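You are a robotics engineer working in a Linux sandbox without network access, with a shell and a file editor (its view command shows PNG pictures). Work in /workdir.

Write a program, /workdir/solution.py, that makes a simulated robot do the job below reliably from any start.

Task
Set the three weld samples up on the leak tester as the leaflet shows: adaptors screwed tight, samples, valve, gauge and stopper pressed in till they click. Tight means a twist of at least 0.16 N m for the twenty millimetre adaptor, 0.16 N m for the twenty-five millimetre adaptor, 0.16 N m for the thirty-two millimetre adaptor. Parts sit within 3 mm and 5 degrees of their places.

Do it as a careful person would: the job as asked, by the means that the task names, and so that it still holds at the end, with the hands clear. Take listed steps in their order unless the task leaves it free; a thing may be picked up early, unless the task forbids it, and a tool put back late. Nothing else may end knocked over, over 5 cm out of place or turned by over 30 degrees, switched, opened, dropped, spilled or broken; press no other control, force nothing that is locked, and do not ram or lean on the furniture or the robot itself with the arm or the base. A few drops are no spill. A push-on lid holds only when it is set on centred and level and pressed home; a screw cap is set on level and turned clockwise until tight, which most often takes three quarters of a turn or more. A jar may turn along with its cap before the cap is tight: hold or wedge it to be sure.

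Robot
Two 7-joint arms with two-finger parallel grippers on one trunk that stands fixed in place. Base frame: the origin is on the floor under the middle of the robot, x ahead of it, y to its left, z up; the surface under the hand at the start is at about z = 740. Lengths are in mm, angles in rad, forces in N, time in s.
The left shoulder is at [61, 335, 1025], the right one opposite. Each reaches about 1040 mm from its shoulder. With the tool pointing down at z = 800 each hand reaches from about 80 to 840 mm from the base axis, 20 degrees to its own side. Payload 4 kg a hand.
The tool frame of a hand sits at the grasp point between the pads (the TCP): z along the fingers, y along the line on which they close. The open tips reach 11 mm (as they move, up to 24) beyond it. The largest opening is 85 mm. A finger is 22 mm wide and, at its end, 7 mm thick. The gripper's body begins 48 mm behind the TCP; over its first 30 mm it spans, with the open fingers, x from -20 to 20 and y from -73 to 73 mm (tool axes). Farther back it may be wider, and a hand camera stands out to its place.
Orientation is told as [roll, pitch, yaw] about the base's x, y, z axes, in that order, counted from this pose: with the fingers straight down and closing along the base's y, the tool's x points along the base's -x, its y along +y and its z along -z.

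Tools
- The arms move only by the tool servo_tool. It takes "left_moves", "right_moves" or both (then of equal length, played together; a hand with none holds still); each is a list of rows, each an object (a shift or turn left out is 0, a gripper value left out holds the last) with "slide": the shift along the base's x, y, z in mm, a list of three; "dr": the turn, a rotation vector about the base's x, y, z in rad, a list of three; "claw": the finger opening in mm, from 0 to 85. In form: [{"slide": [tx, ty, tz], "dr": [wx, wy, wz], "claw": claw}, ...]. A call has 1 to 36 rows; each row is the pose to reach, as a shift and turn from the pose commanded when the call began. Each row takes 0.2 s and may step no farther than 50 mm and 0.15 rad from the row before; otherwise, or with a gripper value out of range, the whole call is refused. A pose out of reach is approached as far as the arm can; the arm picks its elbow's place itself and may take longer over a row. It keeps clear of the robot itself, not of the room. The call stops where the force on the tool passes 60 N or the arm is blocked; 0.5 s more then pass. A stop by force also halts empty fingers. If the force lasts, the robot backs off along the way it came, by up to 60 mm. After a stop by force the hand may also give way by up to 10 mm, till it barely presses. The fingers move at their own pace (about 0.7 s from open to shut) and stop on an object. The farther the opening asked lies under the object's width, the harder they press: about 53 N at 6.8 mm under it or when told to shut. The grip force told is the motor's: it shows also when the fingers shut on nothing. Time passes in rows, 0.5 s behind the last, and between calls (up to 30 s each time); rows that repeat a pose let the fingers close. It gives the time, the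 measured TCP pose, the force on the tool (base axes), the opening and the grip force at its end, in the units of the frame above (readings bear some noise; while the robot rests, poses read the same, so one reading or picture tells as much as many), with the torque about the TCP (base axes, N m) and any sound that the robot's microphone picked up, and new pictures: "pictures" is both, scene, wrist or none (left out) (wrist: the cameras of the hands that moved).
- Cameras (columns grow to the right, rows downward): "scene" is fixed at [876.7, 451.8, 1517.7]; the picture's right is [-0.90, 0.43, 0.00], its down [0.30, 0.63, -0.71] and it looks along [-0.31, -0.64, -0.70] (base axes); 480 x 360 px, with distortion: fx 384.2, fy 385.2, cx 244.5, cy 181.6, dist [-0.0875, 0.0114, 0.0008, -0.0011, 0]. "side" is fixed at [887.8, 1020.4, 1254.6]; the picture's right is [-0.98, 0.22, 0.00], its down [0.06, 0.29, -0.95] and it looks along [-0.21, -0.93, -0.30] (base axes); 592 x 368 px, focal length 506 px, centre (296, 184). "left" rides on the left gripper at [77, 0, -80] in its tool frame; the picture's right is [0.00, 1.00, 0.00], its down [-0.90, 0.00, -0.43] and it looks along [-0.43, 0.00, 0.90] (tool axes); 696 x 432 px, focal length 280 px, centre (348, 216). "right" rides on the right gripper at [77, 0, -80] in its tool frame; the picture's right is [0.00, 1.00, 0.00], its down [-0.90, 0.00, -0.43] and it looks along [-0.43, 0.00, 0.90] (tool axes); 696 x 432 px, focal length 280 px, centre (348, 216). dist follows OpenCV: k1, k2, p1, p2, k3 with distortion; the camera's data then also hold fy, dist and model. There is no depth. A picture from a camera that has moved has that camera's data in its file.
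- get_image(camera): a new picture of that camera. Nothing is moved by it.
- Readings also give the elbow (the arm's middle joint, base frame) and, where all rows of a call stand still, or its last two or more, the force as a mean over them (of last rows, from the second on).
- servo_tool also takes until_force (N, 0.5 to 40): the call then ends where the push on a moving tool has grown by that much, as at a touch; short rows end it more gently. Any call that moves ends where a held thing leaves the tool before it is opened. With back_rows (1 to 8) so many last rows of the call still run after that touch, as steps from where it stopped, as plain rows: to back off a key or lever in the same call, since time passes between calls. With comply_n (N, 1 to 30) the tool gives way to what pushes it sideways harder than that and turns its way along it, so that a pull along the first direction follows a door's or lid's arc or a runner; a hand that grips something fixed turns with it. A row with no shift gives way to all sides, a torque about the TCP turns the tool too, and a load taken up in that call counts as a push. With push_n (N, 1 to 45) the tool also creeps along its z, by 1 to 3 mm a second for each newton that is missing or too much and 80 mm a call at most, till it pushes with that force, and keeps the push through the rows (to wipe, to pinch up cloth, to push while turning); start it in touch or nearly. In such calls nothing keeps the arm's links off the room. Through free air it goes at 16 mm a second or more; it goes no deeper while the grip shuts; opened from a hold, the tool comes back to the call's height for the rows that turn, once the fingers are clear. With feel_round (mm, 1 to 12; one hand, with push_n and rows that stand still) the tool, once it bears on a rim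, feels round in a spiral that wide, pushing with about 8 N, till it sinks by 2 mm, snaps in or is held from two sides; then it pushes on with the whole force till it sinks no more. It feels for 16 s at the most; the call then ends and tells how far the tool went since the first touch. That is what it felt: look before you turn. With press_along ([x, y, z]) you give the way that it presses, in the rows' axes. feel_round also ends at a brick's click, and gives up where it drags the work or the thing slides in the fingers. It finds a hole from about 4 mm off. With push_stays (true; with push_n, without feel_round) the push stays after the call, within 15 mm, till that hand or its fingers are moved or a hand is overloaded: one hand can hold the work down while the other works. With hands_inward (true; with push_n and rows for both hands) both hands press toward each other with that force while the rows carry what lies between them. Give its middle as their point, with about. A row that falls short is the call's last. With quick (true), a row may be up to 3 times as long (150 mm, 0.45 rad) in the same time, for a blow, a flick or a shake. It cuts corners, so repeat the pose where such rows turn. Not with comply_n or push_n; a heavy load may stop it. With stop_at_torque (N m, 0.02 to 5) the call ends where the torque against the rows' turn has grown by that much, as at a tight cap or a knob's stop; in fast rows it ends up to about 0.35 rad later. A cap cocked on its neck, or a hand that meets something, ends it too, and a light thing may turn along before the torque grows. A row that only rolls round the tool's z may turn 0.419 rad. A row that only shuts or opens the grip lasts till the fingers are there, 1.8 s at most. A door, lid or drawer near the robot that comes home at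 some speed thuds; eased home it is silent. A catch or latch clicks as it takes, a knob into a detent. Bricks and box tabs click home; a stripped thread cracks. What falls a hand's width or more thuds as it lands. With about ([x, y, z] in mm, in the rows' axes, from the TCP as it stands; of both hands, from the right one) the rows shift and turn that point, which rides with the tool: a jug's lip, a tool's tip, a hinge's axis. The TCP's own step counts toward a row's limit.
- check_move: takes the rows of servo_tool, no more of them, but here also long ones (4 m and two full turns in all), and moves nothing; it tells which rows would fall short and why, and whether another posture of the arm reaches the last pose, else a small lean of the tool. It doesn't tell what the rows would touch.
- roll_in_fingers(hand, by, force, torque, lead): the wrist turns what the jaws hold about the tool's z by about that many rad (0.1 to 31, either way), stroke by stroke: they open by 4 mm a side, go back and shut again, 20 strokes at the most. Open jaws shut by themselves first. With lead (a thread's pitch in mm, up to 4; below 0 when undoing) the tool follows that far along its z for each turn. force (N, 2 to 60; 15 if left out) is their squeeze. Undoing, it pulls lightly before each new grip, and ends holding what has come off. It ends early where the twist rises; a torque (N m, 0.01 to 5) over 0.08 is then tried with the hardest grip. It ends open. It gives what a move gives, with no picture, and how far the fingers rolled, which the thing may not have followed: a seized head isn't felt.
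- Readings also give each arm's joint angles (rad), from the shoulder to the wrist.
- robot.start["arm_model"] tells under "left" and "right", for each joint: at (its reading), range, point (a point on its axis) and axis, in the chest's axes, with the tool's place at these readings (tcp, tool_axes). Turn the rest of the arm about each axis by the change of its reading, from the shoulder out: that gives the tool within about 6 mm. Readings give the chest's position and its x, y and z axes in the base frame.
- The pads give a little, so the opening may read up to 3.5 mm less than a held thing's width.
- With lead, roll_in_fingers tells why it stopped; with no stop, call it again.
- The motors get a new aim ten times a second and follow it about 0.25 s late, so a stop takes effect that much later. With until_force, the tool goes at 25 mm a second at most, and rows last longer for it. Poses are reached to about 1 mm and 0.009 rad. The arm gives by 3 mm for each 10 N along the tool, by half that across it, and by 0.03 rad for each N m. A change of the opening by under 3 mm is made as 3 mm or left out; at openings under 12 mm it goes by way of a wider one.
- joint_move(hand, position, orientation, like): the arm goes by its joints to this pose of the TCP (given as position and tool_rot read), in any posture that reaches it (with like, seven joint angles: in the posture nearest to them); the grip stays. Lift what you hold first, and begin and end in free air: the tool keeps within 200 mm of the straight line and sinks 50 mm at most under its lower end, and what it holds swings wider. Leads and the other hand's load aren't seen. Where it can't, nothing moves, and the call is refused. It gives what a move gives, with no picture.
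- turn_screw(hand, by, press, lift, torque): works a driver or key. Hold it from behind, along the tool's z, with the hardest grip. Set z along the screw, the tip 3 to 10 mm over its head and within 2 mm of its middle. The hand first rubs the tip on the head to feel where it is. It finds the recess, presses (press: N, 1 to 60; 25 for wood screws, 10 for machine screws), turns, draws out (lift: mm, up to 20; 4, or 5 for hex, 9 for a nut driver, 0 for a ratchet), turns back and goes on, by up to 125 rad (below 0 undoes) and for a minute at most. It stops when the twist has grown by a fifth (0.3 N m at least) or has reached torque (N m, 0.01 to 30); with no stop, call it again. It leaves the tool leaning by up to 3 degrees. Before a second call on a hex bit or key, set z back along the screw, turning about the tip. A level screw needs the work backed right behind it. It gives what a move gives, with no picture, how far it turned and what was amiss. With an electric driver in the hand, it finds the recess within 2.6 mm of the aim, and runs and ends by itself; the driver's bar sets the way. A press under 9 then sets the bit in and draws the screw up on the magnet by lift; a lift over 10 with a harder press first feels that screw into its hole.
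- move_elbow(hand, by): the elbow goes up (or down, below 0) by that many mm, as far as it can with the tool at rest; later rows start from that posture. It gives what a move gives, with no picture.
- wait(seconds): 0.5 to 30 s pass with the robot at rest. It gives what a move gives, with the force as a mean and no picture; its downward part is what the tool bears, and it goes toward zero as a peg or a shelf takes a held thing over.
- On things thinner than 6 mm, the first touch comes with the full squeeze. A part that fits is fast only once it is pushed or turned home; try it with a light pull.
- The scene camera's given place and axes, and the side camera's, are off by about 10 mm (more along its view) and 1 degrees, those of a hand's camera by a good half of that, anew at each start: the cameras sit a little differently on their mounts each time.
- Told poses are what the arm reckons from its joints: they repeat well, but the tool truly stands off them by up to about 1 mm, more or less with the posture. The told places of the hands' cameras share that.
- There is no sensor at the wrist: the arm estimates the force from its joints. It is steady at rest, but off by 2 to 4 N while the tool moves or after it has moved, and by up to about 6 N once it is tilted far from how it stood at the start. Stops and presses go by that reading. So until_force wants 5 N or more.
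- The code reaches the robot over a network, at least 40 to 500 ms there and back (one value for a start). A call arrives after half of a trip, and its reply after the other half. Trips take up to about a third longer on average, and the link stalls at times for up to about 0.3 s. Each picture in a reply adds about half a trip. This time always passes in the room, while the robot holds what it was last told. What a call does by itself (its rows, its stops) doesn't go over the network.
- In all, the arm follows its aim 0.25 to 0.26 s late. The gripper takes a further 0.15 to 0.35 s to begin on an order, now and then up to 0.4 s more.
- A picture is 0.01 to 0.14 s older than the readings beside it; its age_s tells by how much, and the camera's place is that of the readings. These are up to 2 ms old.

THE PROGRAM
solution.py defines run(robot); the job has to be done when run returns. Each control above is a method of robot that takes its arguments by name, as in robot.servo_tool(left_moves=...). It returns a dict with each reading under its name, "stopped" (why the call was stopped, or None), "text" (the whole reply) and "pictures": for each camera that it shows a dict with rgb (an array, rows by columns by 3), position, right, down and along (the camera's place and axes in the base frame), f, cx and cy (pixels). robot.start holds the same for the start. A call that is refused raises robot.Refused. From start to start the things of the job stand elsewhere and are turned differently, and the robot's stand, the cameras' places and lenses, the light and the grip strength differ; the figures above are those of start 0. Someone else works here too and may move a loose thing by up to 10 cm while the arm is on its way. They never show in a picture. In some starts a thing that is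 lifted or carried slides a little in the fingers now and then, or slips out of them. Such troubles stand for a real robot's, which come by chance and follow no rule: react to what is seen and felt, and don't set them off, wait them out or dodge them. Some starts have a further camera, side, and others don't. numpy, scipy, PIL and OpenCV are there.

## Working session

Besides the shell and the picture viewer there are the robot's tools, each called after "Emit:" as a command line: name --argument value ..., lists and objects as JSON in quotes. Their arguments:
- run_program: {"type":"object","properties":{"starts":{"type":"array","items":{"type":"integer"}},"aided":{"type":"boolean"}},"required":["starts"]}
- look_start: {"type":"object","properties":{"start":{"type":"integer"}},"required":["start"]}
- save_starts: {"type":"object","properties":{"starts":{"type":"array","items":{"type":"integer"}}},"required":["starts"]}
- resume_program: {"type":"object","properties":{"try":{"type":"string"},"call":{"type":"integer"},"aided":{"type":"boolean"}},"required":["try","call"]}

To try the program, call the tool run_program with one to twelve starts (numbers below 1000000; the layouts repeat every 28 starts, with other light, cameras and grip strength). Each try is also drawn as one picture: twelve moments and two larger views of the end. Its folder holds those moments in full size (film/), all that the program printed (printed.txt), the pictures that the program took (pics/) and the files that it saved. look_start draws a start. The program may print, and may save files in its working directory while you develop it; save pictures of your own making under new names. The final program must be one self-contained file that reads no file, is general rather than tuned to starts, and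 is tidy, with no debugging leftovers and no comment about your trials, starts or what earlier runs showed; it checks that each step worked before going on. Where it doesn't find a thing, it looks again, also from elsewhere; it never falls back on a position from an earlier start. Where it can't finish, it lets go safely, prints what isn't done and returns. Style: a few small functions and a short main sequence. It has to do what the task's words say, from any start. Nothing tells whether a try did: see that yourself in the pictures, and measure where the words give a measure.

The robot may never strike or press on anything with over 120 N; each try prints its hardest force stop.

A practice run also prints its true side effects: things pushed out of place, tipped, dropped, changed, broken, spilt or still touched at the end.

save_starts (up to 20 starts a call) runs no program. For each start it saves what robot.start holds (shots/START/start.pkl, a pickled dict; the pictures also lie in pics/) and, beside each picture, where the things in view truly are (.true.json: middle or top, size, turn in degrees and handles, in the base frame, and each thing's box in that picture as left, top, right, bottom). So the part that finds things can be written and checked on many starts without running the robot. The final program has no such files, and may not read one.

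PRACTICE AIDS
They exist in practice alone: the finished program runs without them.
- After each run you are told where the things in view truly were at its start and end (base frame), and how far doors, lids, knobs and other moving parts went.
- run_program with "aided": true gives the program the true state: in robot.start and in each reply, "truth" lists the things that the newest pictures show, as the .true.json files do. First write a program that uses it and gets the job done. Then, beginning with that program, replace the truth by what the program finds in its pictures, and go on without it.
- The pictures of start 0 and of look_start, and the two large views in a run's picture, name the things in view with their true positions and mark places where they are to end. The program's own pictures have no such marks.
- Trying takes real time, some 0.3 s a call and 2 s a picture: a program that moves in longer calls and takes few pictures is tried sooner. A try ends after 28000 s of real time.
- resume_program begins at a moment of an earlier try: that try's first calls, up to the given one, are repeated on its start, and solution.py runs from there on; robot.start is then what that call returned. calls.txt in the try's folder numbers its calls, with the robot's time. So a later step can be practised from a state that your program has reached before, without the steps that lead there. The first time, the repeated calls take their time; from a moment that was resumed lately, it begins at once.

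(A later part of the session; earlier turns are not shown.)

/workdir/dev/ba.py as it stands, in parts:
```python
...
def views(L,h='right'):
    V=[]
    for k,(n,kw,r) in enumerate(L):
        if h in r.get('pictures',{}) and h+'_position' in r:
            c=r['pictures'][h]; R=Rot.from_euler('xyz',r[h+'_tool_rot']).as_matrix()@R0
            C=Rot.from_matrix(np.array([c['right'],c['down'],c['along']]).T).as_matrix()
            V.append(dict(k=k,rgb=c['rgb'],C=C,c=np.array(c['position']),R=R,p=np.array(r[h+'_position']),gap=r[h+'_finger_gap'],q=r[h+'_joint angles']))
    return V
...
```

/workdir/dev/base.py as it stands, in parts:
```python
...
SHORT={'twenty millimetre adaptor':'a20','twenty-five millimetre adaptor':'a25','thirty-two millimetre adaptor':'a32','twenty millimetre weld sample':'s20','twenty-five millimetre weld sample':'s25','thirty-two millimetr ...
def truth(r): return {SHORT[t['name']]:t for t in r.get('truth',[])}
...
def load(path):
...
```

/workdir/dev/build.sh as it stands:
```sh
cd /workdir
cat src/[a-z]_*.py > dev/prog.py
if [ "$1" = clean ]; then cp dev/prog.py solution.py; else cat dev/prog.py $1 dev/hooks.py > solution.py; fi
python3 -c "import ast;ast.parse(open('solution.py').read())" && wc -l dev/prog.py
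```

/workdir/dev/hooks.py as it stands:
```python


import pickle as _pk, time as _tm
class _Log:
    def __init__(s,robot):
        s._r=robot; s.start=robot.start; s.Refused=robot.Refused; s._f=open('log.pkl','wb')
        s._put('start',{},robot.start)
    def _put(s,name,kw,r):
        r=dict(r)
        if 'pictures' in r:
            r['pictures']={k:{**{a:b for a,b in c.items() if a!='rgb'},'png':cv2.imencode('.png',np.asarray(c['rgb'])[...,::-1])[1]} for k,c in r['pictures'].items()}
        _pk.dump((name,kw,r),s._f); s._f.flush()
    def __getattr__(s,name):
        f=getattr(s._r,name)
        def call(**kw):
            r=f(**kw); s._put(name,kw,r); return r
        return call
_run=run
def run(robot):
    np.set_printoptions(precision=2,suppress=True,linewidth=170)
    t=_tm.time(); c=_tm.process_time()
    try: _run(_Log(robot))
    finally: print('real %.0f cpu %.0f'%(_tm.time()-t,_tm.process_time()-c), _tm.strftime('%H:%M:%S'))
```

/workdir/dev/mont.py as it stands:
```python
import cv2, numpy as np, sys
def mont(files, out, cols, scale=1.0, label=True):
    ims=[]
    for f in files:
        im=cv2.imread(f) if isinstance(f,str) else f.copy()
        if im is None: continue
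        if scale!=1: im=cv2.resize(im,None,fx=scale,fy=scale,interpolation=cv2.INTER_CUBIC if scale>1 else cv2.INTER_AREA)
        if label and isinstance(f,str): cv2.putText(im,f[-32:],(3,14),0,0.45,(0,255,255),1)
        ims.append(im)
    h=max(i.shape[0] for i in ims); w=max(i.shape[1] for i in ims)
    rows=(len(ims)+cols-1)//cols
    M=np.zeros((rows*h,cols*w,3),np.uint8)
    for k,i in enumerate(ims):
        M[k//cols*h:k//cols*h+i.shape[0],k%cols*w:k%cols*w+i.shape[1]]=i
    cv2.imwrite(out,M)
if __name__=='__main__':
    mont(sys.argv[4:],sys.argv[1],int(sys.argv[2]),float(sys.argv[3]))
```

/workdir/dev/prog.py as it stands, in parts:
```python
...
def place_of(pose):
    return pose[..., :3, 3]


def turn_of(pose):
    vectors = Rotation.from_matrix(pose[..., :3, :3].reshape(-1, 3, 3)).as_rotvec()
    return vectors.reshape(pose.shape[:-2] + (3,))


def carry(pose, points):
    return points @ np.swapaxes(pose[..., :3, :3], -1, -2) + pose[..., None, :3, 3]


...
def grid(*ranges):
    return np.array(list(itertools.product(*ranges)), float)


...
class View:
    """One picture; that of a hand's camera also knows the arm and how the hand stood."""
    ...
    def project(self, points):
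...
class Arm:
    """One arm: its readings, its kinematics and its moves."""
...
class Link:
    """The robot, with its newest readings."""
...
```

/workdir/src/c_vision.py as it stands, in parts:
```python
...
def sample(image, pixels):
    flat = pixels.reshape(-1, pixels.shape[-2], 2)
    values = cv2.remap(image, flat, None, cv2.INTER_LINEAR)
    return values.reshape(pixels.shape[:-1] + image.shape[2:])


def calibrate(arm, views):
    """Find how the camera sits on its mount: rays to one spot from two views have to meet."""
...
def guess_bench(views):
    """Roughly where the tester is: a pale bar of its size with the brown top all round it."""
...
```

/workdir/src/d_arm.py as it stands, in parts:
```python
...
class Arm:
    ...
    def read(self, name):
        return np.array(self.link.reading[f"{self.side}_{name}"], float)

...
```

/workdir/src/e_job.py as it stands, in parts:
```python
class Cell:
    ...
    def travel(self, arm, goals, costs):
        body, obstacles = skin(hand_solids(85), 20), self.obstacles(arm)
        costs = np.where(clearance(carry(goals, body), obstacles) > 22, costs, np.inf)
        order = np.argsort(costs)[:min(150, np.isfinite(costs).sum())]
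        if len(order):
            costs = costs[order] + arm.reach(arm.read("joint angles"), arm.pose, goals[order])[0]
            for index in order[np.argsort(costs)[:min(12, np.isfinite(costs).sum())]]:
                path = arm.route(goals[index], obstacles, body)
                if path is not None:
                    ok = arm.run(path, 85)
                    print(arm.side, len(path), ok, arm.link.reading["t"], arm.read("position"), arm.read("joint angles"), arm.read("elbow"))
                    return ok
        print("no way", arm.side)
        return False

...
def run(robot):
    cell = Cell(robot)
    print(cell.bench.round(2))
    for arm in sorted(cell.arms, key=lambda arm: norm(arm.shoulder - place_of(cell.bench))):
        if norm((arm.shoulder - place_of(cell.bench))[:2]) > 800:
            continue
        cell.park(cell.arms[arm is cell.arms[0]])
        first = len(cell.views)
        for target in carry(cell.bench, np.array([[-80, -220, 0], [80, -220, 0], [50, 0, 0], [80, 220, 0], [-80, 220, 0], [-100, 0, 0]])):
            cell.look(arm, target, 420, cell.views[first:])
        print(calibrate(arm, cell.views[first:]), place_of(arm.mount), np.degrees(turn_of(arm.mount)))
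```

View /workdir/dev/m.png

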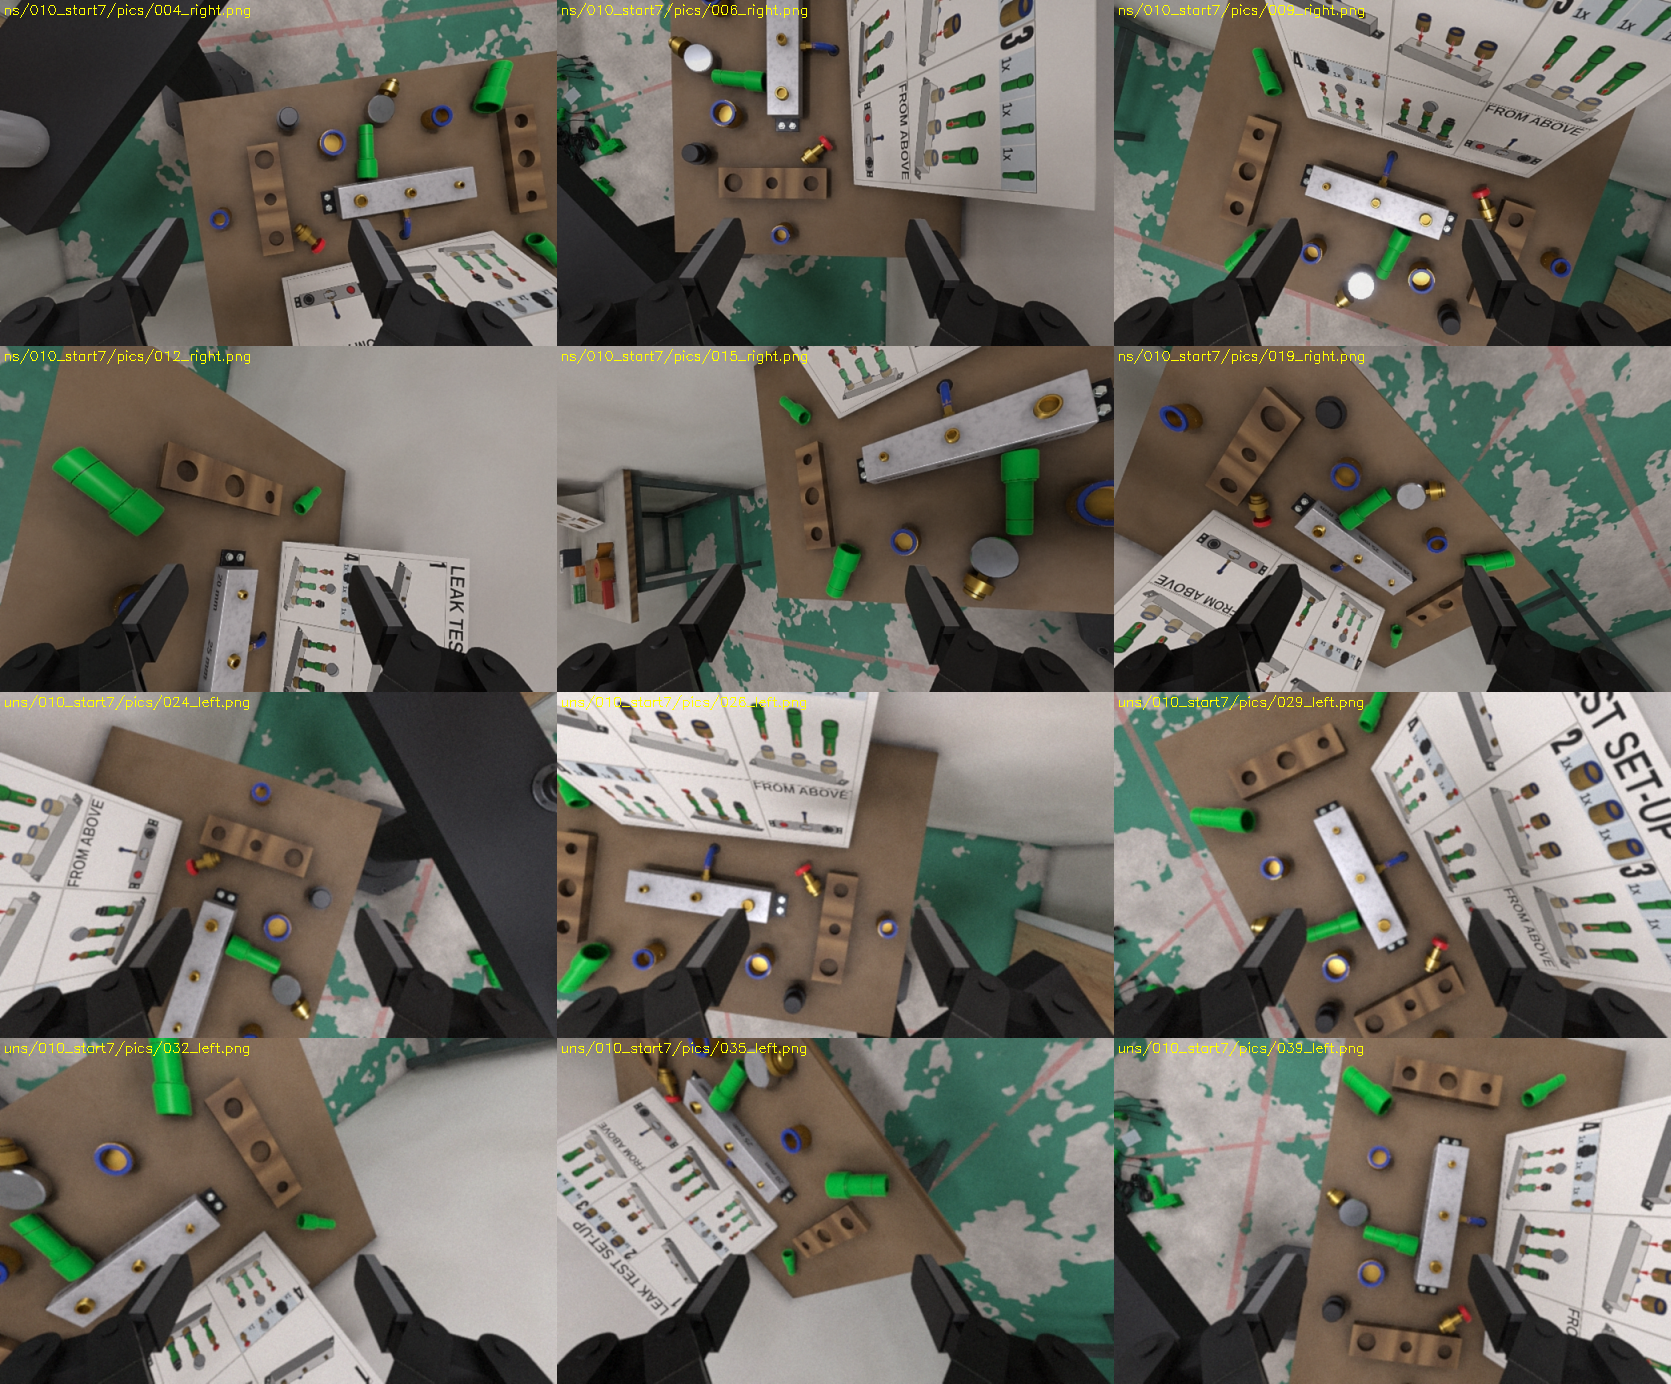

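```bash
cd /workdir; python3 - <<'E'
s=open('src/e_job.py').read()
s=s.replace('''                    print(arm.side, len(path), ok, arm.link.reading["t"], arm.read("position"), arm.read("joint angles"), arm.read("elbow"))\n''','''                    if not ok: print("fell short", arm.side, arm.read("joint angles"))\n''')
s=s.replace("    print(cell.bench.round(2))\n","")
s=s.replace("        print(calibrate(arm, cell.views[first:]), place_of(arm.mount), np.degrees(turn_of(arm.mount)))\n","")
open('src/e_job.py','w').write(s)
E
sh dev/build.sh
```

```text
469 dev/prog.py
```

Emit:
run_program --starts '[1,2,3,4,5,6,8,10,11,12,13,14]' --aided true

```text
start 1: the program ran to its end; ended at 69 s after 28 calls; force stops 0; side effects: none; picture: runs/011_start1/film.png
truly, at the start (base frame, mm): twenty millimetre adaptor middle [313.0, -239.0, 756.0], turned -178.0 degrees; twenty millimetre weld sample middle [656.0, 114.0, 754.0], turned 1.0 degrees; bleed valve middle [756.0, -115.0, 755.0], turned -162.0 degrees; twenty-five millimetre adaptor middle [492.0, 6.0, 756.0], turned -47.0 degrees; twenty-five millimetre weld sample middle [781.0, 235.0, 756.0], turned 35.0 degrees; pressure gauge middle [523.0, -252.0, 755.0], turned -162.0 degrees; thirty-two millimetre adaptor middle [452.0, -121.0, 756.0], turned -35.0 degrees; thirty-two millimetre weld sample middle [604.0, 11.0, 759.0], turned 68.0 degrees; blanking stopper middle [422.0, -55.0, 760.0], turned -49.0 degrees; leaflet middle [776.0, -270.0, 873.0], turned -136.0 degrees
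truly, at the end (base frame, mm): twenty millimetre adaptor middle [313.0, -239.0, 756.0], turned -178.0 degrees; twenty millimetre weld sample middle [656.0, 114.0, 754.0], turned 1.0 degrees; bleed valve middle [756.0, -115.0, 755.0], turned -162.0 degrees; twenty-five millimetre adaptor middle [492.0, 6.0, 756.0], turned -47.0 degrees; twenty-five millimetre weld sample middle [781.0, 235.0, 756.0], turned 35.0 degrees; pressure gauge middle [523.0, -252.0, 755.0], turned -162.0 degrees; thirty-two millimetre adaptor middle [452.0, -121.0, 756.0], turned -35.0 degrees; thirty-two millimetre weld sample middle [604.0, 11.0, 759.0], turned 68.0 degrees; blanking stopper middle [422.0, -55.0, 760.0], turned -49.0 degrees; leaflet middle [776.0, -270.0, 873.0], turned -136.0 degrees
real 41 cpu 3 12:45:33

start 2: the program ran to its end; ended at 71 s after 29 calls; force stops 0; side effects: none; picture: runs/011_start2/film.png
truly, at the start (base frame, mm): twenty millimetre adaptor middle [433.0, -136.0, 756.0], turned 112.0 degrees; twenty millimetre weld sample middle [554.0, 297.0, 754.0], turned 53.0 degrees; bleed valve middle [684.0, 3.0, 755.0], turned 167.0 degrees; twenty-five millimetre adaptor middle [456.0, 264.0, 756.0], turned -46.0 degrees; twenty-five millimetre weld sample middle [733.0, 270.0, 756.0], turned 47.0 degrees; pressure gauge middle [554.0, -108.0, 755.0], turned -30.0 degrees; thirty-two millimetre adaptor middle [685.0, 138.0, 756.0], turned -143.0 degrees; thirty-two millimetre weld sample middle [427.0, -32.0, 760.0], turned -74.0 degrees; blanking stopper middle [633.0, -171.0, 765.0], turned 64.0 degrees; leaflet middle [845.0, -24.0, 873.0], turned -89.0 degrees
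truly, at the end (base frame, mm): twenty millimetre adaptor middle [433.0, -136.0, 756.0], turned 112.0 degrees; twenty millimetre weld sample middle [554.0, 297.0, 754.0], turned 53.0 degrees; bleed valve middle [684.0, 3.0, 755.0], turned 167.0 degrees; twenty-five millimetre adaptor middle [456.0, 264.0, 756.0], turned -46.0 degrees; twenty-five millimetre weld sample middle [733.0, 270.0, 756.0], turned 47.0 degrees; pressure gauge middle [554.0, -108.0, 755.0], turned -30.0 degrees; thirty-two millimetre adaptor middle [685.0, 138.0, 756.0], turned -143.0 degrees; thirty-two millimetre weld sample middle [427.0, -32.0, 760.0], turned -74.0 degrees; blanking stopper middle [633.0, -171.0, 765.0], turned 64.0 degrees; leaflet middle [845.0, -24.0, 873.0], turned -89.0 degrees
real 39 cpu 3 12:45:43

start 3: the program ran to its end; ended at 70 s after 28 calls; force stops 0; side effects: none; picture: runs/011_start3/film.png
truly, at the start (base frame, mm): twenty millimetre adaptor middle [668.0, 173.0, 756.0], turned 55.0 degrees; twenty millimetre weld sample middle [826.0, 73.0, 753.0], turned 121.0 degrees; bleed valve middle [477.0, -249.0, 755.0], turned -175.0 degrees; twenty-five millimetre adaptor middle [804.0, 104.0, 756.0], turned 153.0 degrees; twenty-five millimetre weld sample middle [533.0, 158.0, 756.0], turned 165.0 degrees; pressure gauge middle [744.0, 28.0, 755.0], turned -55.0 degrees; thirty-two millimetre adaptor middle [627.0, 222.0, 756.0], turned -51.0 degrees; thirty-two millimetre weld sample middle [575.0, 58.0, 760.0], turned 172.0 degrees; blanking stopper middle [472.0, 74.0, 760.0], turned -2.0 degrees; leaflet middle [811.0, -101.0, 873.0], turned -134.0 degrees
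truly, at the end (base frame, mm): twenty millimetre adaptor middle [668.0, 173.0, 756.0], turned 55.0 degrees; twenty millimetre weld sample middle [826.0, 73.0, 753.0], turned 121.0 degrees; bleed valve middle [477.0, -249.0, 755.0], turned -175.0 degrees; twenty-five millimetre adaptor middle [804.0, 104.0, 756.0], turned 153.0 degrees; twenty-five millimetre weld sample middle [533.0, 158.0, 756.0], turned 165.0 degrees; pressure gauge middle [744.0, 28.0, 755.0], turned -55.0 degrees; thirty-two millimetre adaptor middle [627.0, 222.0, 756.0], turned -51.0 degrees; thirty-two millimetre weld sample middle [575.0, 58.0, 760.0], turned 172.0 degrees; blanking stopper middle [472.0, 74.0, 760.0], turned -2.0 degrees
real 40 cpu 2 12:45:33

start 4: the program ran to its end; ended at 70 s after 27 calls; force stops 0; side effects: none; picture: runs/011_start4/film.png
truly, at the start (base frame, mm): twenty millimetre adaptor middle [515.0, -76.0, 756.0], turned 105.0 degrees; twenty millimetre weld sample middle [580.0, 280.0, 753.0], turned 97.0 degrees; bleed valve middle [542.0, -220.0, 755.0], turned 95.0 degrees; twenty-five millimetre adaptor middle [696.0, -70.0, 756.0], turned 19.0 degrees; twenty-five millimetre weld sample middle [671.0, 59.0, 756.0], turned -97.0 degrees; pressure gauge middle [611.0, -207.0, 755.0], turned -122.0 degrees; thirty-two millimetre adaptor middle [476.0, 282.0, 756.0], turned 157.0 degrees; thirty-two millimetre weld sample middle [547.0, 47.0, 760.0], turned 56.0 degrees; blanking stopper middle [451.0, -244.0, 760.0], turned -158.0 degrees
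truly, at the end (base frame, mm): twenty millimetre adaptor middle [515.0, -76.0, 756.0], turned 105.0 degrees; twenty millimetre weld sample middle [580.0, 280.0, 753.0], turned 97.0 degrees; bleed valve middle [542.0, -220.0, 755.0], turned 95.0 degrees; twenty-five millimetre adaptor middle [696.0, -70.0, 756.0], turned 19.0 degrees; twenty-five millimetre weld sample middle [671.0, 59.0, 756.0], turned -97.0 degrees; pressure gauge middle [611.0, -207.0, 755.0], turned -122.0 degrees; thirty-two millimetre adaptor middle [476.0, 282.0, 756.0], turned 157.0 degrees; thirty-two millimetre weld sample middle [547.0, 47.0, 760.0], turned 56.0 degrees; blanking stopper middle [451.0, -244.0, 760.0], turned -158.0 degrees
real 40 cpu 3 12:45:22

start 5: the program ran to its end; ended at 67 s after 26 calls; force stops 0; side effects: none; picture: runs/011_start5/film.png
truly, at the start (base frame, mm): twenty millimetre adaptor middle [603.0, 233.0, 756.0], turned -75.0 degrees; twenty millimetre weld sample middle [535.0, 152.0, 754.0], turned -17.0 degrees; bleed valve middle [344.0, -100.0, 755.0], turned 150.0 degrees; twenty-five millimetre adaptor middle [411.0, 27.0, 756.0], turned -109.0 degrees; twenty-five millimetre weld sample middle [477.0, 86.0, 756.0], turned -12.0 degrees; pressure gauge middle [551.0, 39.0, 755.0], turned 144.0 degrees; thirty-two millimetre adaptor middle [493.0, -70.0, 756.0], turned -139.0 degrees; thirty-two millimetre weld sample middle [948.0, 120.0, 759.0], turned 24.0 degrees; blanking stopper middle [510.0, -246.0, 760.0], turned 56.0 degrees; leaflet middle [752.0, -111.0, 873.0], turned -129.0 degrees
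truly, at the end (base frame, mm): twenty millimetre adaptor middle [603.0, 233.0, 756.0], turned -75.0 degrees; twenty millimetre weld sample middle [535.0, 152.0, 754.0], turned -17.0 degrees; bleed valve middle [344.0, -100.0, 755.0], turned 150.0 degrees; twenty-five millimetre adaptor middle [411.0, 27.0, 756.0], turned -109.0 degrees; twenty-five millimetre weld sample middle [477.0, 86.0, 756.0], turned -12.0 degrees; pressure gauge middle [551.0, 39.0, 755.0], turned 144.0 degrees; thirty-two millimetre adaptor middle [493.0, -70.0, 756.0], turned -139.0 degrees; thirty-two millimetre weld sample middle [948.0, 120.0, 759.0], turned 24.0 degrees; blanking stopper middle [510.0, -246.0, 760.0], turned 56.0 degrees; leaflet middle [752.0, -111.0, 873.0], turned -129.0 degrees
real 39 cpu 2 12:45:20

start 6: the program ran to its end; ended at 62 s after 25 calls; force stops 0; side effects: none; picture: runs/011_start6/film.png
truly, at the start (base frame, mm): twenty millimetre adaptor middle [386.0, 94.0, 756.0], turned -20.0 degrees; twenty millimetre weld sample middle [585.0, 43.0, 754.0], turned 82.0 degrees; bleed valve middle [343.0, -45.0, 755.0], turned 40.0 degrees; twenty-five millimetre adaptor middle [471.0, 26.0, 756.0], turned 96.0 degrees; twenty-five millimetre weld sample middle [576.0, 176.0, 756.0], turned 74.0 degrees; pressure gauge middle [429.0, -94.0, 755.0], turned -25.0 degrees; thirty-two millimetre adaptor middle [368.0, -181.0, 756.0], turned -94.0 degrees; thirty-two millimetre weld sample middle [611.0, 290.0, 760.0], turned -4.0 degrees; blanking stopper middle [597.0, -65.0, 760.0], turned 154.0 degrees; leaflet middle [740.0, -7.0, 873.0], turned -89.0 degrees
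truly, at the end (base frame, mm): twenty millimetre adaptor middle [386.0, 94.0, 756.0], turned -20.0 degrees; twenty millimetre weld sample middle [585.0, 43.0, 754.0], turned 82.0 degrees; bleed valve middle [343.0, -45.0, 755.0], turned 40.0 degrees; twenty-five millimetre adaptor middle [471.0, 26.0, 756.0], turned 96.0 degrees; twenty-five millimetre weld sample middle [576.0, 176.0, 756.0], turned 74.0 degrees; pressure gauge middle [429.0, -94.0, 755.0], turned -25.0 degrees; thirty-two millimetre adaptor middle [368.0, -181.0, 756.0], turned -94.0 degrees; thirty-two millimetre weld sample middle [611.0, 290.0, 760.0], turned -4.0 degrees; blanking stopper middle [597.0, -65.0, 760.0], turned 154.0 degrees
no way left
real 39 cpu 5 12:45:32

start 8: the program ran to its end; ended at 64 s after 26 calls; force stops 0; side effects: none; picture: runs/011_start8/film.png
truly, at the start (base frame, mm): twenty millimetre adaptor middle [402.0, 65.0, 756.0], turned 138.0 degrees; twenty millimetre weld sample middle [517.0, 59.0, 754.0], turned 130.0 degrees; bleed valve middle [330.0, -23.0, 755.0], turned -37.0 degrees; twenty-five millimetre adaptor middle [565.0, 125.0, 756.0], turned -42.0 degrees; twenty-five millimetre weld sample middle [677.0, 198.0, 756.0], turned 84.0 degrees; pressure gauge middle [347.0, -131.0, 755.0], turned -93.0 degrees; thirty-two millimetre adaptor middle [537.0, 203.0, 756.0], turned 12.0 degrees; thirty-two millimetre weld sample middle [788.0, 105.0, 760.0], turned 96.0 degrees; blanking stopper middle [506.0, -257.0, 760.0], turned 120.0 degrees; leaflet middle [790.0, -118.0, 873.0], turned -135.0 degrees
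truly, at the end (base frame, mm): twenty millimetre adaptor middle [402.0, 65.0, 756.0], turned 138.0 degrees; twenty millimetre weld sample middle [517.0, 59.0, 754.0], turned 130.0 degrees; bleed valve middle [330.0, -23.0, 755.0], turned -37.0 degrees; twenty-five millimetre adaptor middle [565.0, 125.0, 756.0], turned -42.0 degrees; twenty-five millimetre weld sample middle [677.0, 198.0, 756.0], turned 84.0 degrees; pressure gauge middle [347.0, -131.0, 755.0], turned -93.0 degrees; thirty-two millimetre adaptor middle [537.0, 203.0, 756.0], turned 12.0 degrees; thirty-two millimetre weld sample middle [788.0, 105.0, 760.0], turned 96.0 degrees; blanking stopper middle [506.0, -257.0, 760.0], turned 120.0 degrees
real 37 cpu 2 12:45:42

start 10: the program ran to its end; ended at 68 s after 28 calls; force stops 0; side effects: none; picture: runs/011_start10/film.png
truly, at the start (base frame, mm): twenty millimetre adaptor middle [486.0, -149.0, 756.0], turned 93.0 degrees; twenty millimetre weld sample middle [282.0, 148.0, 753.0], turned 153.0 degrees; bleed valve middle [316.0, -27.0, 755.0], turned 178.0 degrees; twenty-five millimetre adaptor middle [354.0, -141.0, 756.0], turned 42.0 degrees; twenty-five millimetre weld sample middle [535.0, 147.0, 756.0], turned -160.0 degrees; pressure gauge middle [518.0, -289.0, 755.0], turned 36.0 degrees; thirty-two millimetre adaptor middle [407.0, 180.0, 756.0], turned 67.0 degrees; thirty-two millimetre weld sample middle [323.0, 370.0, 759.0], turned -113.0 degrees; blanking stopper middle [538.0, -68.0, 760.0], turned -59.0 degrees; leaflet middle [690.0, 44.0, 873.0], turned -90.0 degrees
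truly, at the end (base frame, mm): twenty millimetre adaptor middle [486.0, -149.0, 756.0], turned 93.0 degrees; twenty millimetre weld sample middle [282.0, 148.0, 753.0], turned 153.0 degrees; bleed valve middle [316.0, -27.0, 755.0], turned 178.0 degrees; twenty-five millimetre adaptor middle [354.0, -141.0, 756.0], turned 42.0 degrees; twenty-five millimetre weld sample middle [535.0, 147.0, 756.0], turned -160.0 degrees; pressure gauge middle [518.0, -289.0, 755.0], turned 36.0 degrees; thirty-two millimetre adaptor middle [407.0, 180.0, 756.0], turned 67.0 degrees; thirty-two millimetre weld sample middle [323.0, 370.0, 759.0], turned -113.0 degrees; blanking stopper middle [538.0, -68.0, 760.0], turned -59.0 degrees
real 44 cpu 3 12:45:26

start 11: the program ran to its end; ended at 63 s after 27 calls; force stops 0; side effects: none; picture: runs/011_start11/film.png
truly, at the start (base frame, mm): twenty millimetre adaptor middle [601.0, 135.0, 756.0], turned -32.0 degrees; twenty millimetre weld sample middle [738.0, 139.0, 758.0], turned 139.0 degrees; bleed valve middle [380.0, -142.0, 755.0], turned 45.0 degrees; twenty-five millimetre adaptor middle [940.0, 113.0, 756.0], turned 28.0 degrees; twenty-five millimetre weld sample middle [610.0, 266.0, 756.0], turned 11.0 degrees; pressure gauge middle [490.0, 38.0, 755.0], turned 126.0 degrees; thirty-two millimetre adaptor middle [504.0, 145.0, 756.0], turned 137.0 degrees; thirty-two millimetre weld sample middle [711.0, 47.0, 759.0], turned 49.0 degrees; blanking stopper middle [522.0, -251.0, 760.0], turned 29.0 degrees; leaflet middle [774.0, -105.0, 873.0], turned -133.0 degrees
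truly, at the end (base frame, mm): twenty millimetre adaptor middle [601.0, 135.0, 756.0], turned -32.0 degrees; twenty millimetre weld sample middle [738.0, 139.0, 758.0], turned 139.0 degrees; bleed valve middle [380.0, -142.0, 755.0], turned 45.0 degrees; twenty-five millimetre adaptor middle [940.0, 113.0, 756.0], turned 28.0 degrees; twenty-five millimetre weld sample middle [610.0, 266.0, 756.0], turned 11.0 degrees; pressure gauge middle [490.0, 38.0, 755.0], turned 126.0 degrees; thirty-two millimetre adaptor middle [504.0, 145.0, 756.0], turned 137.0 degrees; thirty-two millimetre weld sample middle [711.0, 47.0, 759.0], turned 49.0 degrees; blanking stopper middle [522.0, -251.0, 760.0], turned 29.0 degrees; leaflet middle [774.0, -105.0, 873.0], turned -133.0 degrees
real 37 cpu 3 12:45:19

start 12: the program ran to its end; ended at 63 s after 29 calls; force stops 0; side effects: none; picture: runs/011_start12/film.png
truly, at the start (base frame, mm): twenty millimetre adaptor middle [595.0, 9.0, 756.0], turned 162.0 degrees; twenty millimetre weld sample middle [674.0, 158.0, 754.0], turned 156.0 degrees; bleed valve middle [466.0, -319.0, 755.0], turned -6.0 degrees; twenty-five millimetre adaptor middle [648.0, -184.0, 756.0], turned 160.0 degrees; twenty-five millimetre weld sample middle [632.0, 84.0, 756.0], turned 41.0 degrees; pressure gauge middle [545.0, -331.0, 755.0], turned -57.0 degrees; thirty-two millimetre adaptor middle [497.0, -103.0, 756.0], turned -48.0 degrees; thirty-two millimetre weld sample middle [806.0, 224.0, 759.0], turned -59.0 degrees; blanking stopper middle [359.0, -188.0, 760.0], turned 13.0 degrees; leaflet middle [825.0, -224.0, 873.0], turned -135.0 degrees
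truly, at the end (base frame, mm): twenty millimetre adaptor middle [595.0, 9.0, 756.0], turned 162.0 degrees; twenty millimetre weld sample middle [674.0, 158.0, 754.0], turned 156.0 degrees; bleed valve middle [466.0, -319.0, 755.0], turned -6.0 degrees; twenty-five millimetre adaptor middle [648.0, -184.0, 756.0], turned 160.0 degrees; twenty-five millimetre weld sample middle [632.0, 84.0, 756.0], turned 41.0 degrees; pressure gauge middle [545.0, -331.0, 755.0], turned -57.0 degrees; thirty-two millimetre adaptor middle [497.0, -103.0, 756.0], turned -48.0 degrees; thirty-two millimetre weld sample middle [806.0, 224.0, 759.0], turned -59.0 degrees; blanking stopper middle [359.0, -188.0, 760.0], turned 13.0 degrees
real 35 cpu 2 12:45:41

start 13: the program ran to its end; ended at 65 s after 26 calls; force stops 0; side effects: none; picture: runs/011_start13/film.png
truly, at the start (base frame, mm): twenty millimetre adaptor middle [352.0, -244.0, 756.0], turned 168.0 degrees; twenty millimetre weld sample middle [425.0, 130.0, 754.0], turned 170.0 degrees; bleed valve middle [420.0, 33.0, 755.0], turned 123.0 degrees; twenty-five millimetre adaptor middle [347.0, -15.0, 756.0], turned 53.0 degrees; twenty-five millimetre weld sample middle [585.0, 232.0, 756.0], turned 37.0 degrees; pressure gauge middle [552.0, -81.0, 756.0], turned -69.0 degrees; thirty-two millimetre adaptor middle [445.0, -97.0, 756.0], turned 66.0 degrees; thirty-two millimetre weld sample middle [392.0, 221.0, 759.0], turned 164.0 degrees; blanking stopper middle [645.0, -249.0, 760.0], turned 15.0 degrees; leaflet middle [742.0, 75.0, 873.0], turned -90.0 degrees
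truly, at the end (base frame, mm): twenty millimetre adaptor middle [352.0, -244.0, 756.0], turned 168.0 degrees; twenty millimetre weld sample middle [425.0, 130.0, 754.0], turned 170.0 degrees; bleed valve middle [420.0, 33.0, 755.0], turned 123.0 degrees; twenty-five millimetre adaptor middle [347.0, -15.0, 756.0], turned 53.0 degrees; twenty-five millimetre weld sample middle [585.0, 232.0, 756.0], turned 37.0 degrees; pressure gauge middle [552.0, -81.0, 756.0], turned -69.0 degrees; thirty-two millimetre adaptor middle [445.0, -97.0, 756.0], turned 66.0 degrees; thirty-two millimetre weld sample middle [392.0, 221.0, 759.0], turned 164.0 degrees; blanking stopper middle [645.0, -249.0, 760.0], turned 15.0 degrees; leaflet middle [742.0, 75.0, 873.0], turned -90.0 degrees
no way right
real 40 cpu 4 12:45:45

start 14: the program ran to its end; ended at 66 s after 25 calls; force stops 0; side effects: none; picture: runs/011_start14/film.png
truly, at the start (base frame, mm): twenty millimetre adaptor middle [262.0, 42.0, 756.0], turned -178.0 degrees; twenty millimetre weld sample middle [276.0, 599.0, 753.0], turned -159.0 degrees; bleed valve middle [238.0, 265.0, 755.0], turned 63.0 degrees; twenty-five millimetre adaptor middle [391.0, 706.0, 756.0], turned 96.0 degrees; twenty-five millimetre weld sample middle [297.0, 343.0, 756.0], turned 157.0 degrees; pressure gauge middle [373.0, 42.0, 755.0], turned -120.0 degrees; thirty-two millimetre adaptor middle [370.0, 542.0, 756.0], turned -61.0 degrees; thirty-two millimetre weld sample middle [487.0, 511.0, 760.0], turned -3.0 degrees; blanking stopper middle [295.0, 453.0, 760.0], turned 105.0 degrees; leaflet middle [644.0, 356.0, 873.0], turned -90.0 degrees
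truly, at the end (base frame, mm): twenty millimetre adaptor middle [262.0, 42.0, 756.0], turned -178.0 degrees; twenty millimetre weld sample middle [276.0, 599.0, 753.0], turned -159.0 degrees; bleed valve middle [238.0, 265.0, 755.0], turned 63.0 degrees; twenty-five millimetre adaptor middle [391.0, 706.0, 756.0], turned 96.0 degrees; twenty-five millimetre weld sample middle [297.0, 343.0, 756.0], turned 157.0 degrees; pressure gauge middle [373.0, 42.0, 755.0], turned -120.0 degrees; thirty-two millimetre adaptor middle [370.0, 542.0, 756.0], turned -61.0 degrees; thirty-two millimetre weld sample middle [487.0, 511.0, 760.0], turned -3.0 degrees; blanking stopper middle [295.0, 453.0, 760.0], turned 105.0 degrees; leaflet middle [644.0, 356.0, 873.0], turned -90.0 degrees
no way right
no way right
real 38 cpu 3 12:45:30
```

```bash
cd /workdir; cat > dev/data.py <<'E'
import sys,glob,pickle,time,types; sys.path.insert(0,'/workdir/dev')
import importlib, numpy as np, cv2
from base import load, truth, SHORT
from mont import mont
import prog as P
from prog import *
np.set_printoptions(precision=2,suppress=True,linewidth=170)
def survey_runs(): return sorted(glob.glob('/workdir/runs/01[01]_start*'),key=lambda s:int(s.split('start')[1]))
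def open_run(path):
    L=load(path+'/log.pkl'); robot=types.SimpleNamespace(start=L[0][2]); link=Link(robot)
    arms={s:Arm(link,s) for s in ('left','right')}; views=[]; T={}
    for k,(n,kw,r) in enumerate(L):
        if 't' in r: link.reading=r
        if 'truth' in r: T={**truth(r),**T}
        if k:
            for s,c in r.get('pictures',{}).items():
                if s in arms: views.append(View(c,arms[s])); views[-1].k=k; views[-1].truth=truth(r)
    return L,link,arms,views,T
E
cat > dev/t7.py <<'E'
from data import *
ims=[]
for path in survey_runs()[:15]:
    L,link,arms,views,T=open_run(path)
    for a in arms.values():
        vs=[v for v in views if v.arm is a]
        if vs: calibrate(a,vs)
    row=[]
    for name in ('a25','val','gau','sto','s20'):
        c=np.array(T[name]['centre'])
        ok=[v for v in views if (lambda p:40<p[0]<656 and 40<p[1]<255)(v.project(c))]
        for v in (ok[:1]+ok[len(ok)//2:][:1]+ok[-1:]):
            p=v.project(c); row.append(cv2.resize(cv2.getRectSubPix(v.rgb[...,::-1].copy(),(64,64),(float(p[0]),float(p[1]))),None,fx=1.6,fy=1.6,interpolation=cv2.INTER_CUBIC))
    row+= [row[0]*0]*(15-len(row)); ims+=row
mont(ims,'dev/m.png',15)
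E
python3 dev/t7.py
```

```text
(no output)
```

View /workdir/dev/m.png

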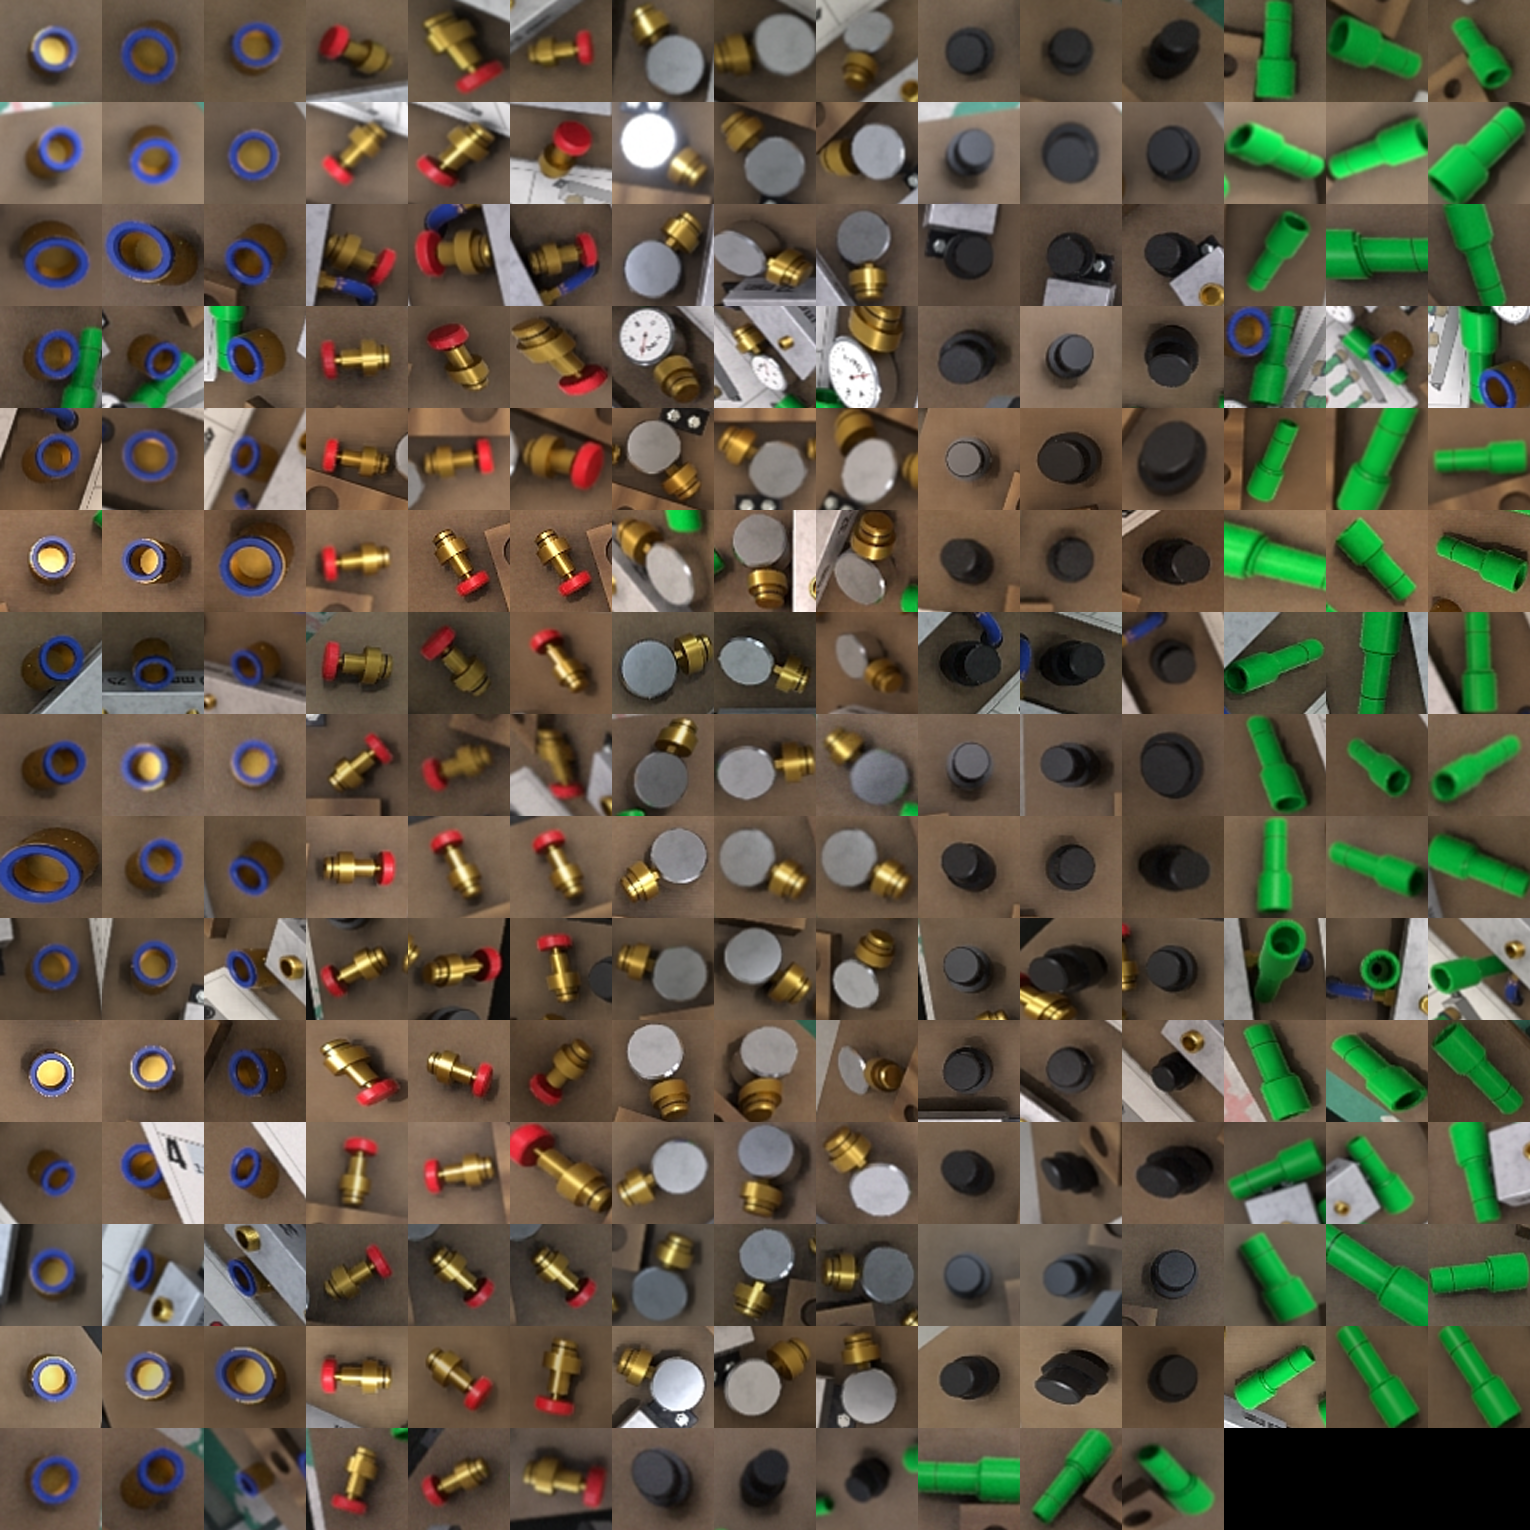

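```bash
cd /workdir; cat > dev/t8.py <<'E'
from data import *
for path in survey_runs():
    L,link,arms,views,T=open_run(path)
    bench=guess_bench([View(L[0][2]['pictures'][n]) for n in ('scene','left','right')])
    for a in arms.values():
        vs=[v for v in views if v.arm is a]
        if not vs: continue
        n=calibrate(a,vs); out=[]
        def med(v,pts):
            pts=carry(bench,pts); px=v.project(pts); ok=(px>5).all(1)&(px<[690,255]).all(1)
            return np.median(sample(v.rgb,px[ok]),0) if ok.sum()>5 else np.full(3,np.nan)
        tab=np.array([med(v,grid(range(-200,80,15),range(-350,350,15),[0])) for v in vs])
        tes=np.array([med(v,grid(range(-10,11,5),range(-100,100,10),[32])) for v in vs])
        t=np.nanmedian(tab,0); g=np.nanmedian(tes,0); l=np.log(g+8)-np.log(t+8)
        print(path[-7:],a.side[0],n,'table',t,'G range',np.nanmin(tab[:,1]),np.nanmax(tab[:,1]),'tester a,b,i',np.array([l[0]-l[1],l[2]-l[1],l[1]]),place_of(a.mount),np.degrees(turn_of(a.mount)))
E
python3 dev/t8.py 2>/dev/null
```

```text
_start0 l 344 table [99.5 83.  62.5] G range 77.0 89.0 tester a,b,i [-0.16  0.25  0.61] [-2.32 -4.03 -0.83] [0.14 0.63 0.22]
_start0 r 327 table [102.   87.   68.5] G range 72.0 99.0 tester a,b,i [-0.16  0.25  0.62] [ 0.27 -3.91  8.52] [ 0.17 -0.28 -0.51]
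_start1 l 309 table [107.5  90.5  74. ] G range 88.0 106.5 tester a,b,i [-0.16  0.23  0.67] [ 0.16 -1.61 18.91] [ 0.29 -0.1  -0.58]
_start1 r 367 table [138.5 119.5  99.5] G range 107.0 125.0 tester a,b,i [-0.16  0.22  0.59] [ 2.94 -1.72  5.8 ] [ 0.21 -0.08  0.32]
_start2 l 143 table [107.5  88.   72.5] G range 82.0 94.0 tester a,b,i [-0.18  0.24  0.66] [-1.47  1.14 -0.38] [ 0.32 -0.77 -0.15]
_start2 r 255 table [107.   87.5  71.5] G range 81.0 92.0 tester a,b,i [-0.17  0.23  0.61] [-0.22 -3.27  5.67] [ 0.1   0.08 -0.39]
_start3 l 263 table [110.25  93.    75.5 ] G range 79.0 97.0 tester a,b,i [-0.14  0.23  0.57] [ 0.92 -2.24  5.68] [-0.29 -0.38 -0.15]
_start3 r 193 table [129.5 107.5  87.5] G range 95.0 121.0 tester a,b,i [-0.18  0.24  0.64] [ 1.31  0.76 -9.87] [0.06 0.34 0.1 ]
_start4 l 286 table [125.   100.75  74.5 ] G range 90.0 108.0 tester a,b,i [-0.15  0.25  0.56] [-2.91  1.91  7.64] [0.02 0.12 0.08]
_start4 r 324 table [127.    96.75  69.  ] G range 88.0 104.0 tester a,b,i [-0.17  0.25  0.61] [  5.1    3.9  -16.25] [-0.21 -0.65  0.23]
_start5 l 213 table [141.5  112.25  82.  ] G range 92.0 132.0 tester a,b,i [-0.15  0.22  0.54] [ 0.08 -5.01 -0.05] [-0.26 -0.46  0.27]
_start5 r 110 table [131. 101.  75.] G range 91.0 110.0 tester a,b,i [-0.15  0.22  0.58] [-5.01  2.16 -2.34] [ 0.71  0.67 -0.02]
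_start6 l 111 table [111.  85.  63.] G range 81.0 94.0 tester a,b,i [-0.16  0.23  0.55] [-0.09  2.13  1.24] [ 0.37 -0.66  0.23]
_start6 r 138 table [91.5 80.5 62.5] G range 68.0 86.0 tester a,b,i [-0.15  0.25  0.6 ] [-0.4   0.44  7.67] [-0.07 -0.04  0.19]
_start7 l 280 table [115.25  94.    75.  ] G range 88.0 100.0 tester a,b,i [-0.17  0.23  0.57] [ 2.38  1.54 -1.92] [ 0.21 -0.03 -0.11]
_start7 r 116 table [99.  80.5 63. ] G range 72.0 85.0 tester a,b,i [-0.16  0.24  0.59] [ 5.79 -1.87 -2.85] [-0.49 -0.36 -0.38]
_start8 l 193 table [122.5 101.5  77.5] G range 93.0 107.0 tester a,b,i [-0.15  0.25  0.49] [ 1.53 -1.51  4.65] [0.84 0.23 0.13]
_start8 r 150 table [117.5  96.   73. ] G range 82.0 101.0 tester a,b,i [-0.16  0.25  0.56] [-0.99  1.68  2.46] [-0.1  -0.41  0.65]
_start9 l 211 table [112.  92.  70.] G range 81.0 98.5 tester a,b,i [-0.16  0.24  0.64] [ 1.92 -7.86 -1.87] [ 0.15 -0.57 -0.11]
start10 l 144 table [124.5 100.5  79. ] G range 87.0 110.0 tester a,b,i [-0.16  0.23  0.66] [ 3.62 -5.06  1.72] [0.21 0.24 0.1 ]
start10 r 116 table [116.5  93.5  72.5] G range 69.0 101.0 tester a,b,i [-0.16  0.23  0.56] [ 0.04 -1.45 -3.75] [-0.71 -0.15 -0.29]
start11 l 204 table [114.   95.5  76. ] G range 85.0 105.0 tester a,b,i [-0.14  0.24  0.56] [ 1.45  3.77 -7.67] [ 0.05  0.33 -0.  ]
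start11 r 145 table [120.   99.   79.5] G range 94.0 123.0 tester a,b,i [-0.16  0.24  0.63] [ 5.9  -1.52  0.57] [ 0.68  0.41 -0.13]
start12 l 280 table [91.5 81.5 65.5] G range 68.0 90.0 tester a,b,i [-0.14  0.25  0.58] [-4.01 -0.47  8.33] [ 0.31 -0.08  0.24]
start12 r 386 table [102.5  91.   77. ] G range 78.0 98.0 tester a,b,i [-0.16  0.23  0.61] [ 2.77  4.16 -5.03] [-0.49 -0.36 -0.27]
start13 l 239 table [133.75 115.    90.75] G range 91.0 120.0 tester a,b,i [-0.14  0.25  0.62] [-2.63 -0.62 -4.15] [-0.31 -0.03 -0.42]
start13 r 134 table [102.  82.  59.] G range 64.5 88.0 tester a,b,i [-0.15  0.26  0.63] [-2.22 -2.19  0.89] [-0.04 -0.14 -0.18]
start14 l 268 table [102.   83.5  69.5] G range 80.0 92.0 tester a,b,i [-0.15  0.22  0.61] [-8.34 -5.31 -5.16] [-0.29  0.63  0.27]
start14 r 103 table [96. 82. 69.] G range 79.0 90.0 tester a,b,i [-0.15  0.22  0.5 ] [ 1.48 -2.37 -2.09] [ 0.36  0.19 -0.22]
```

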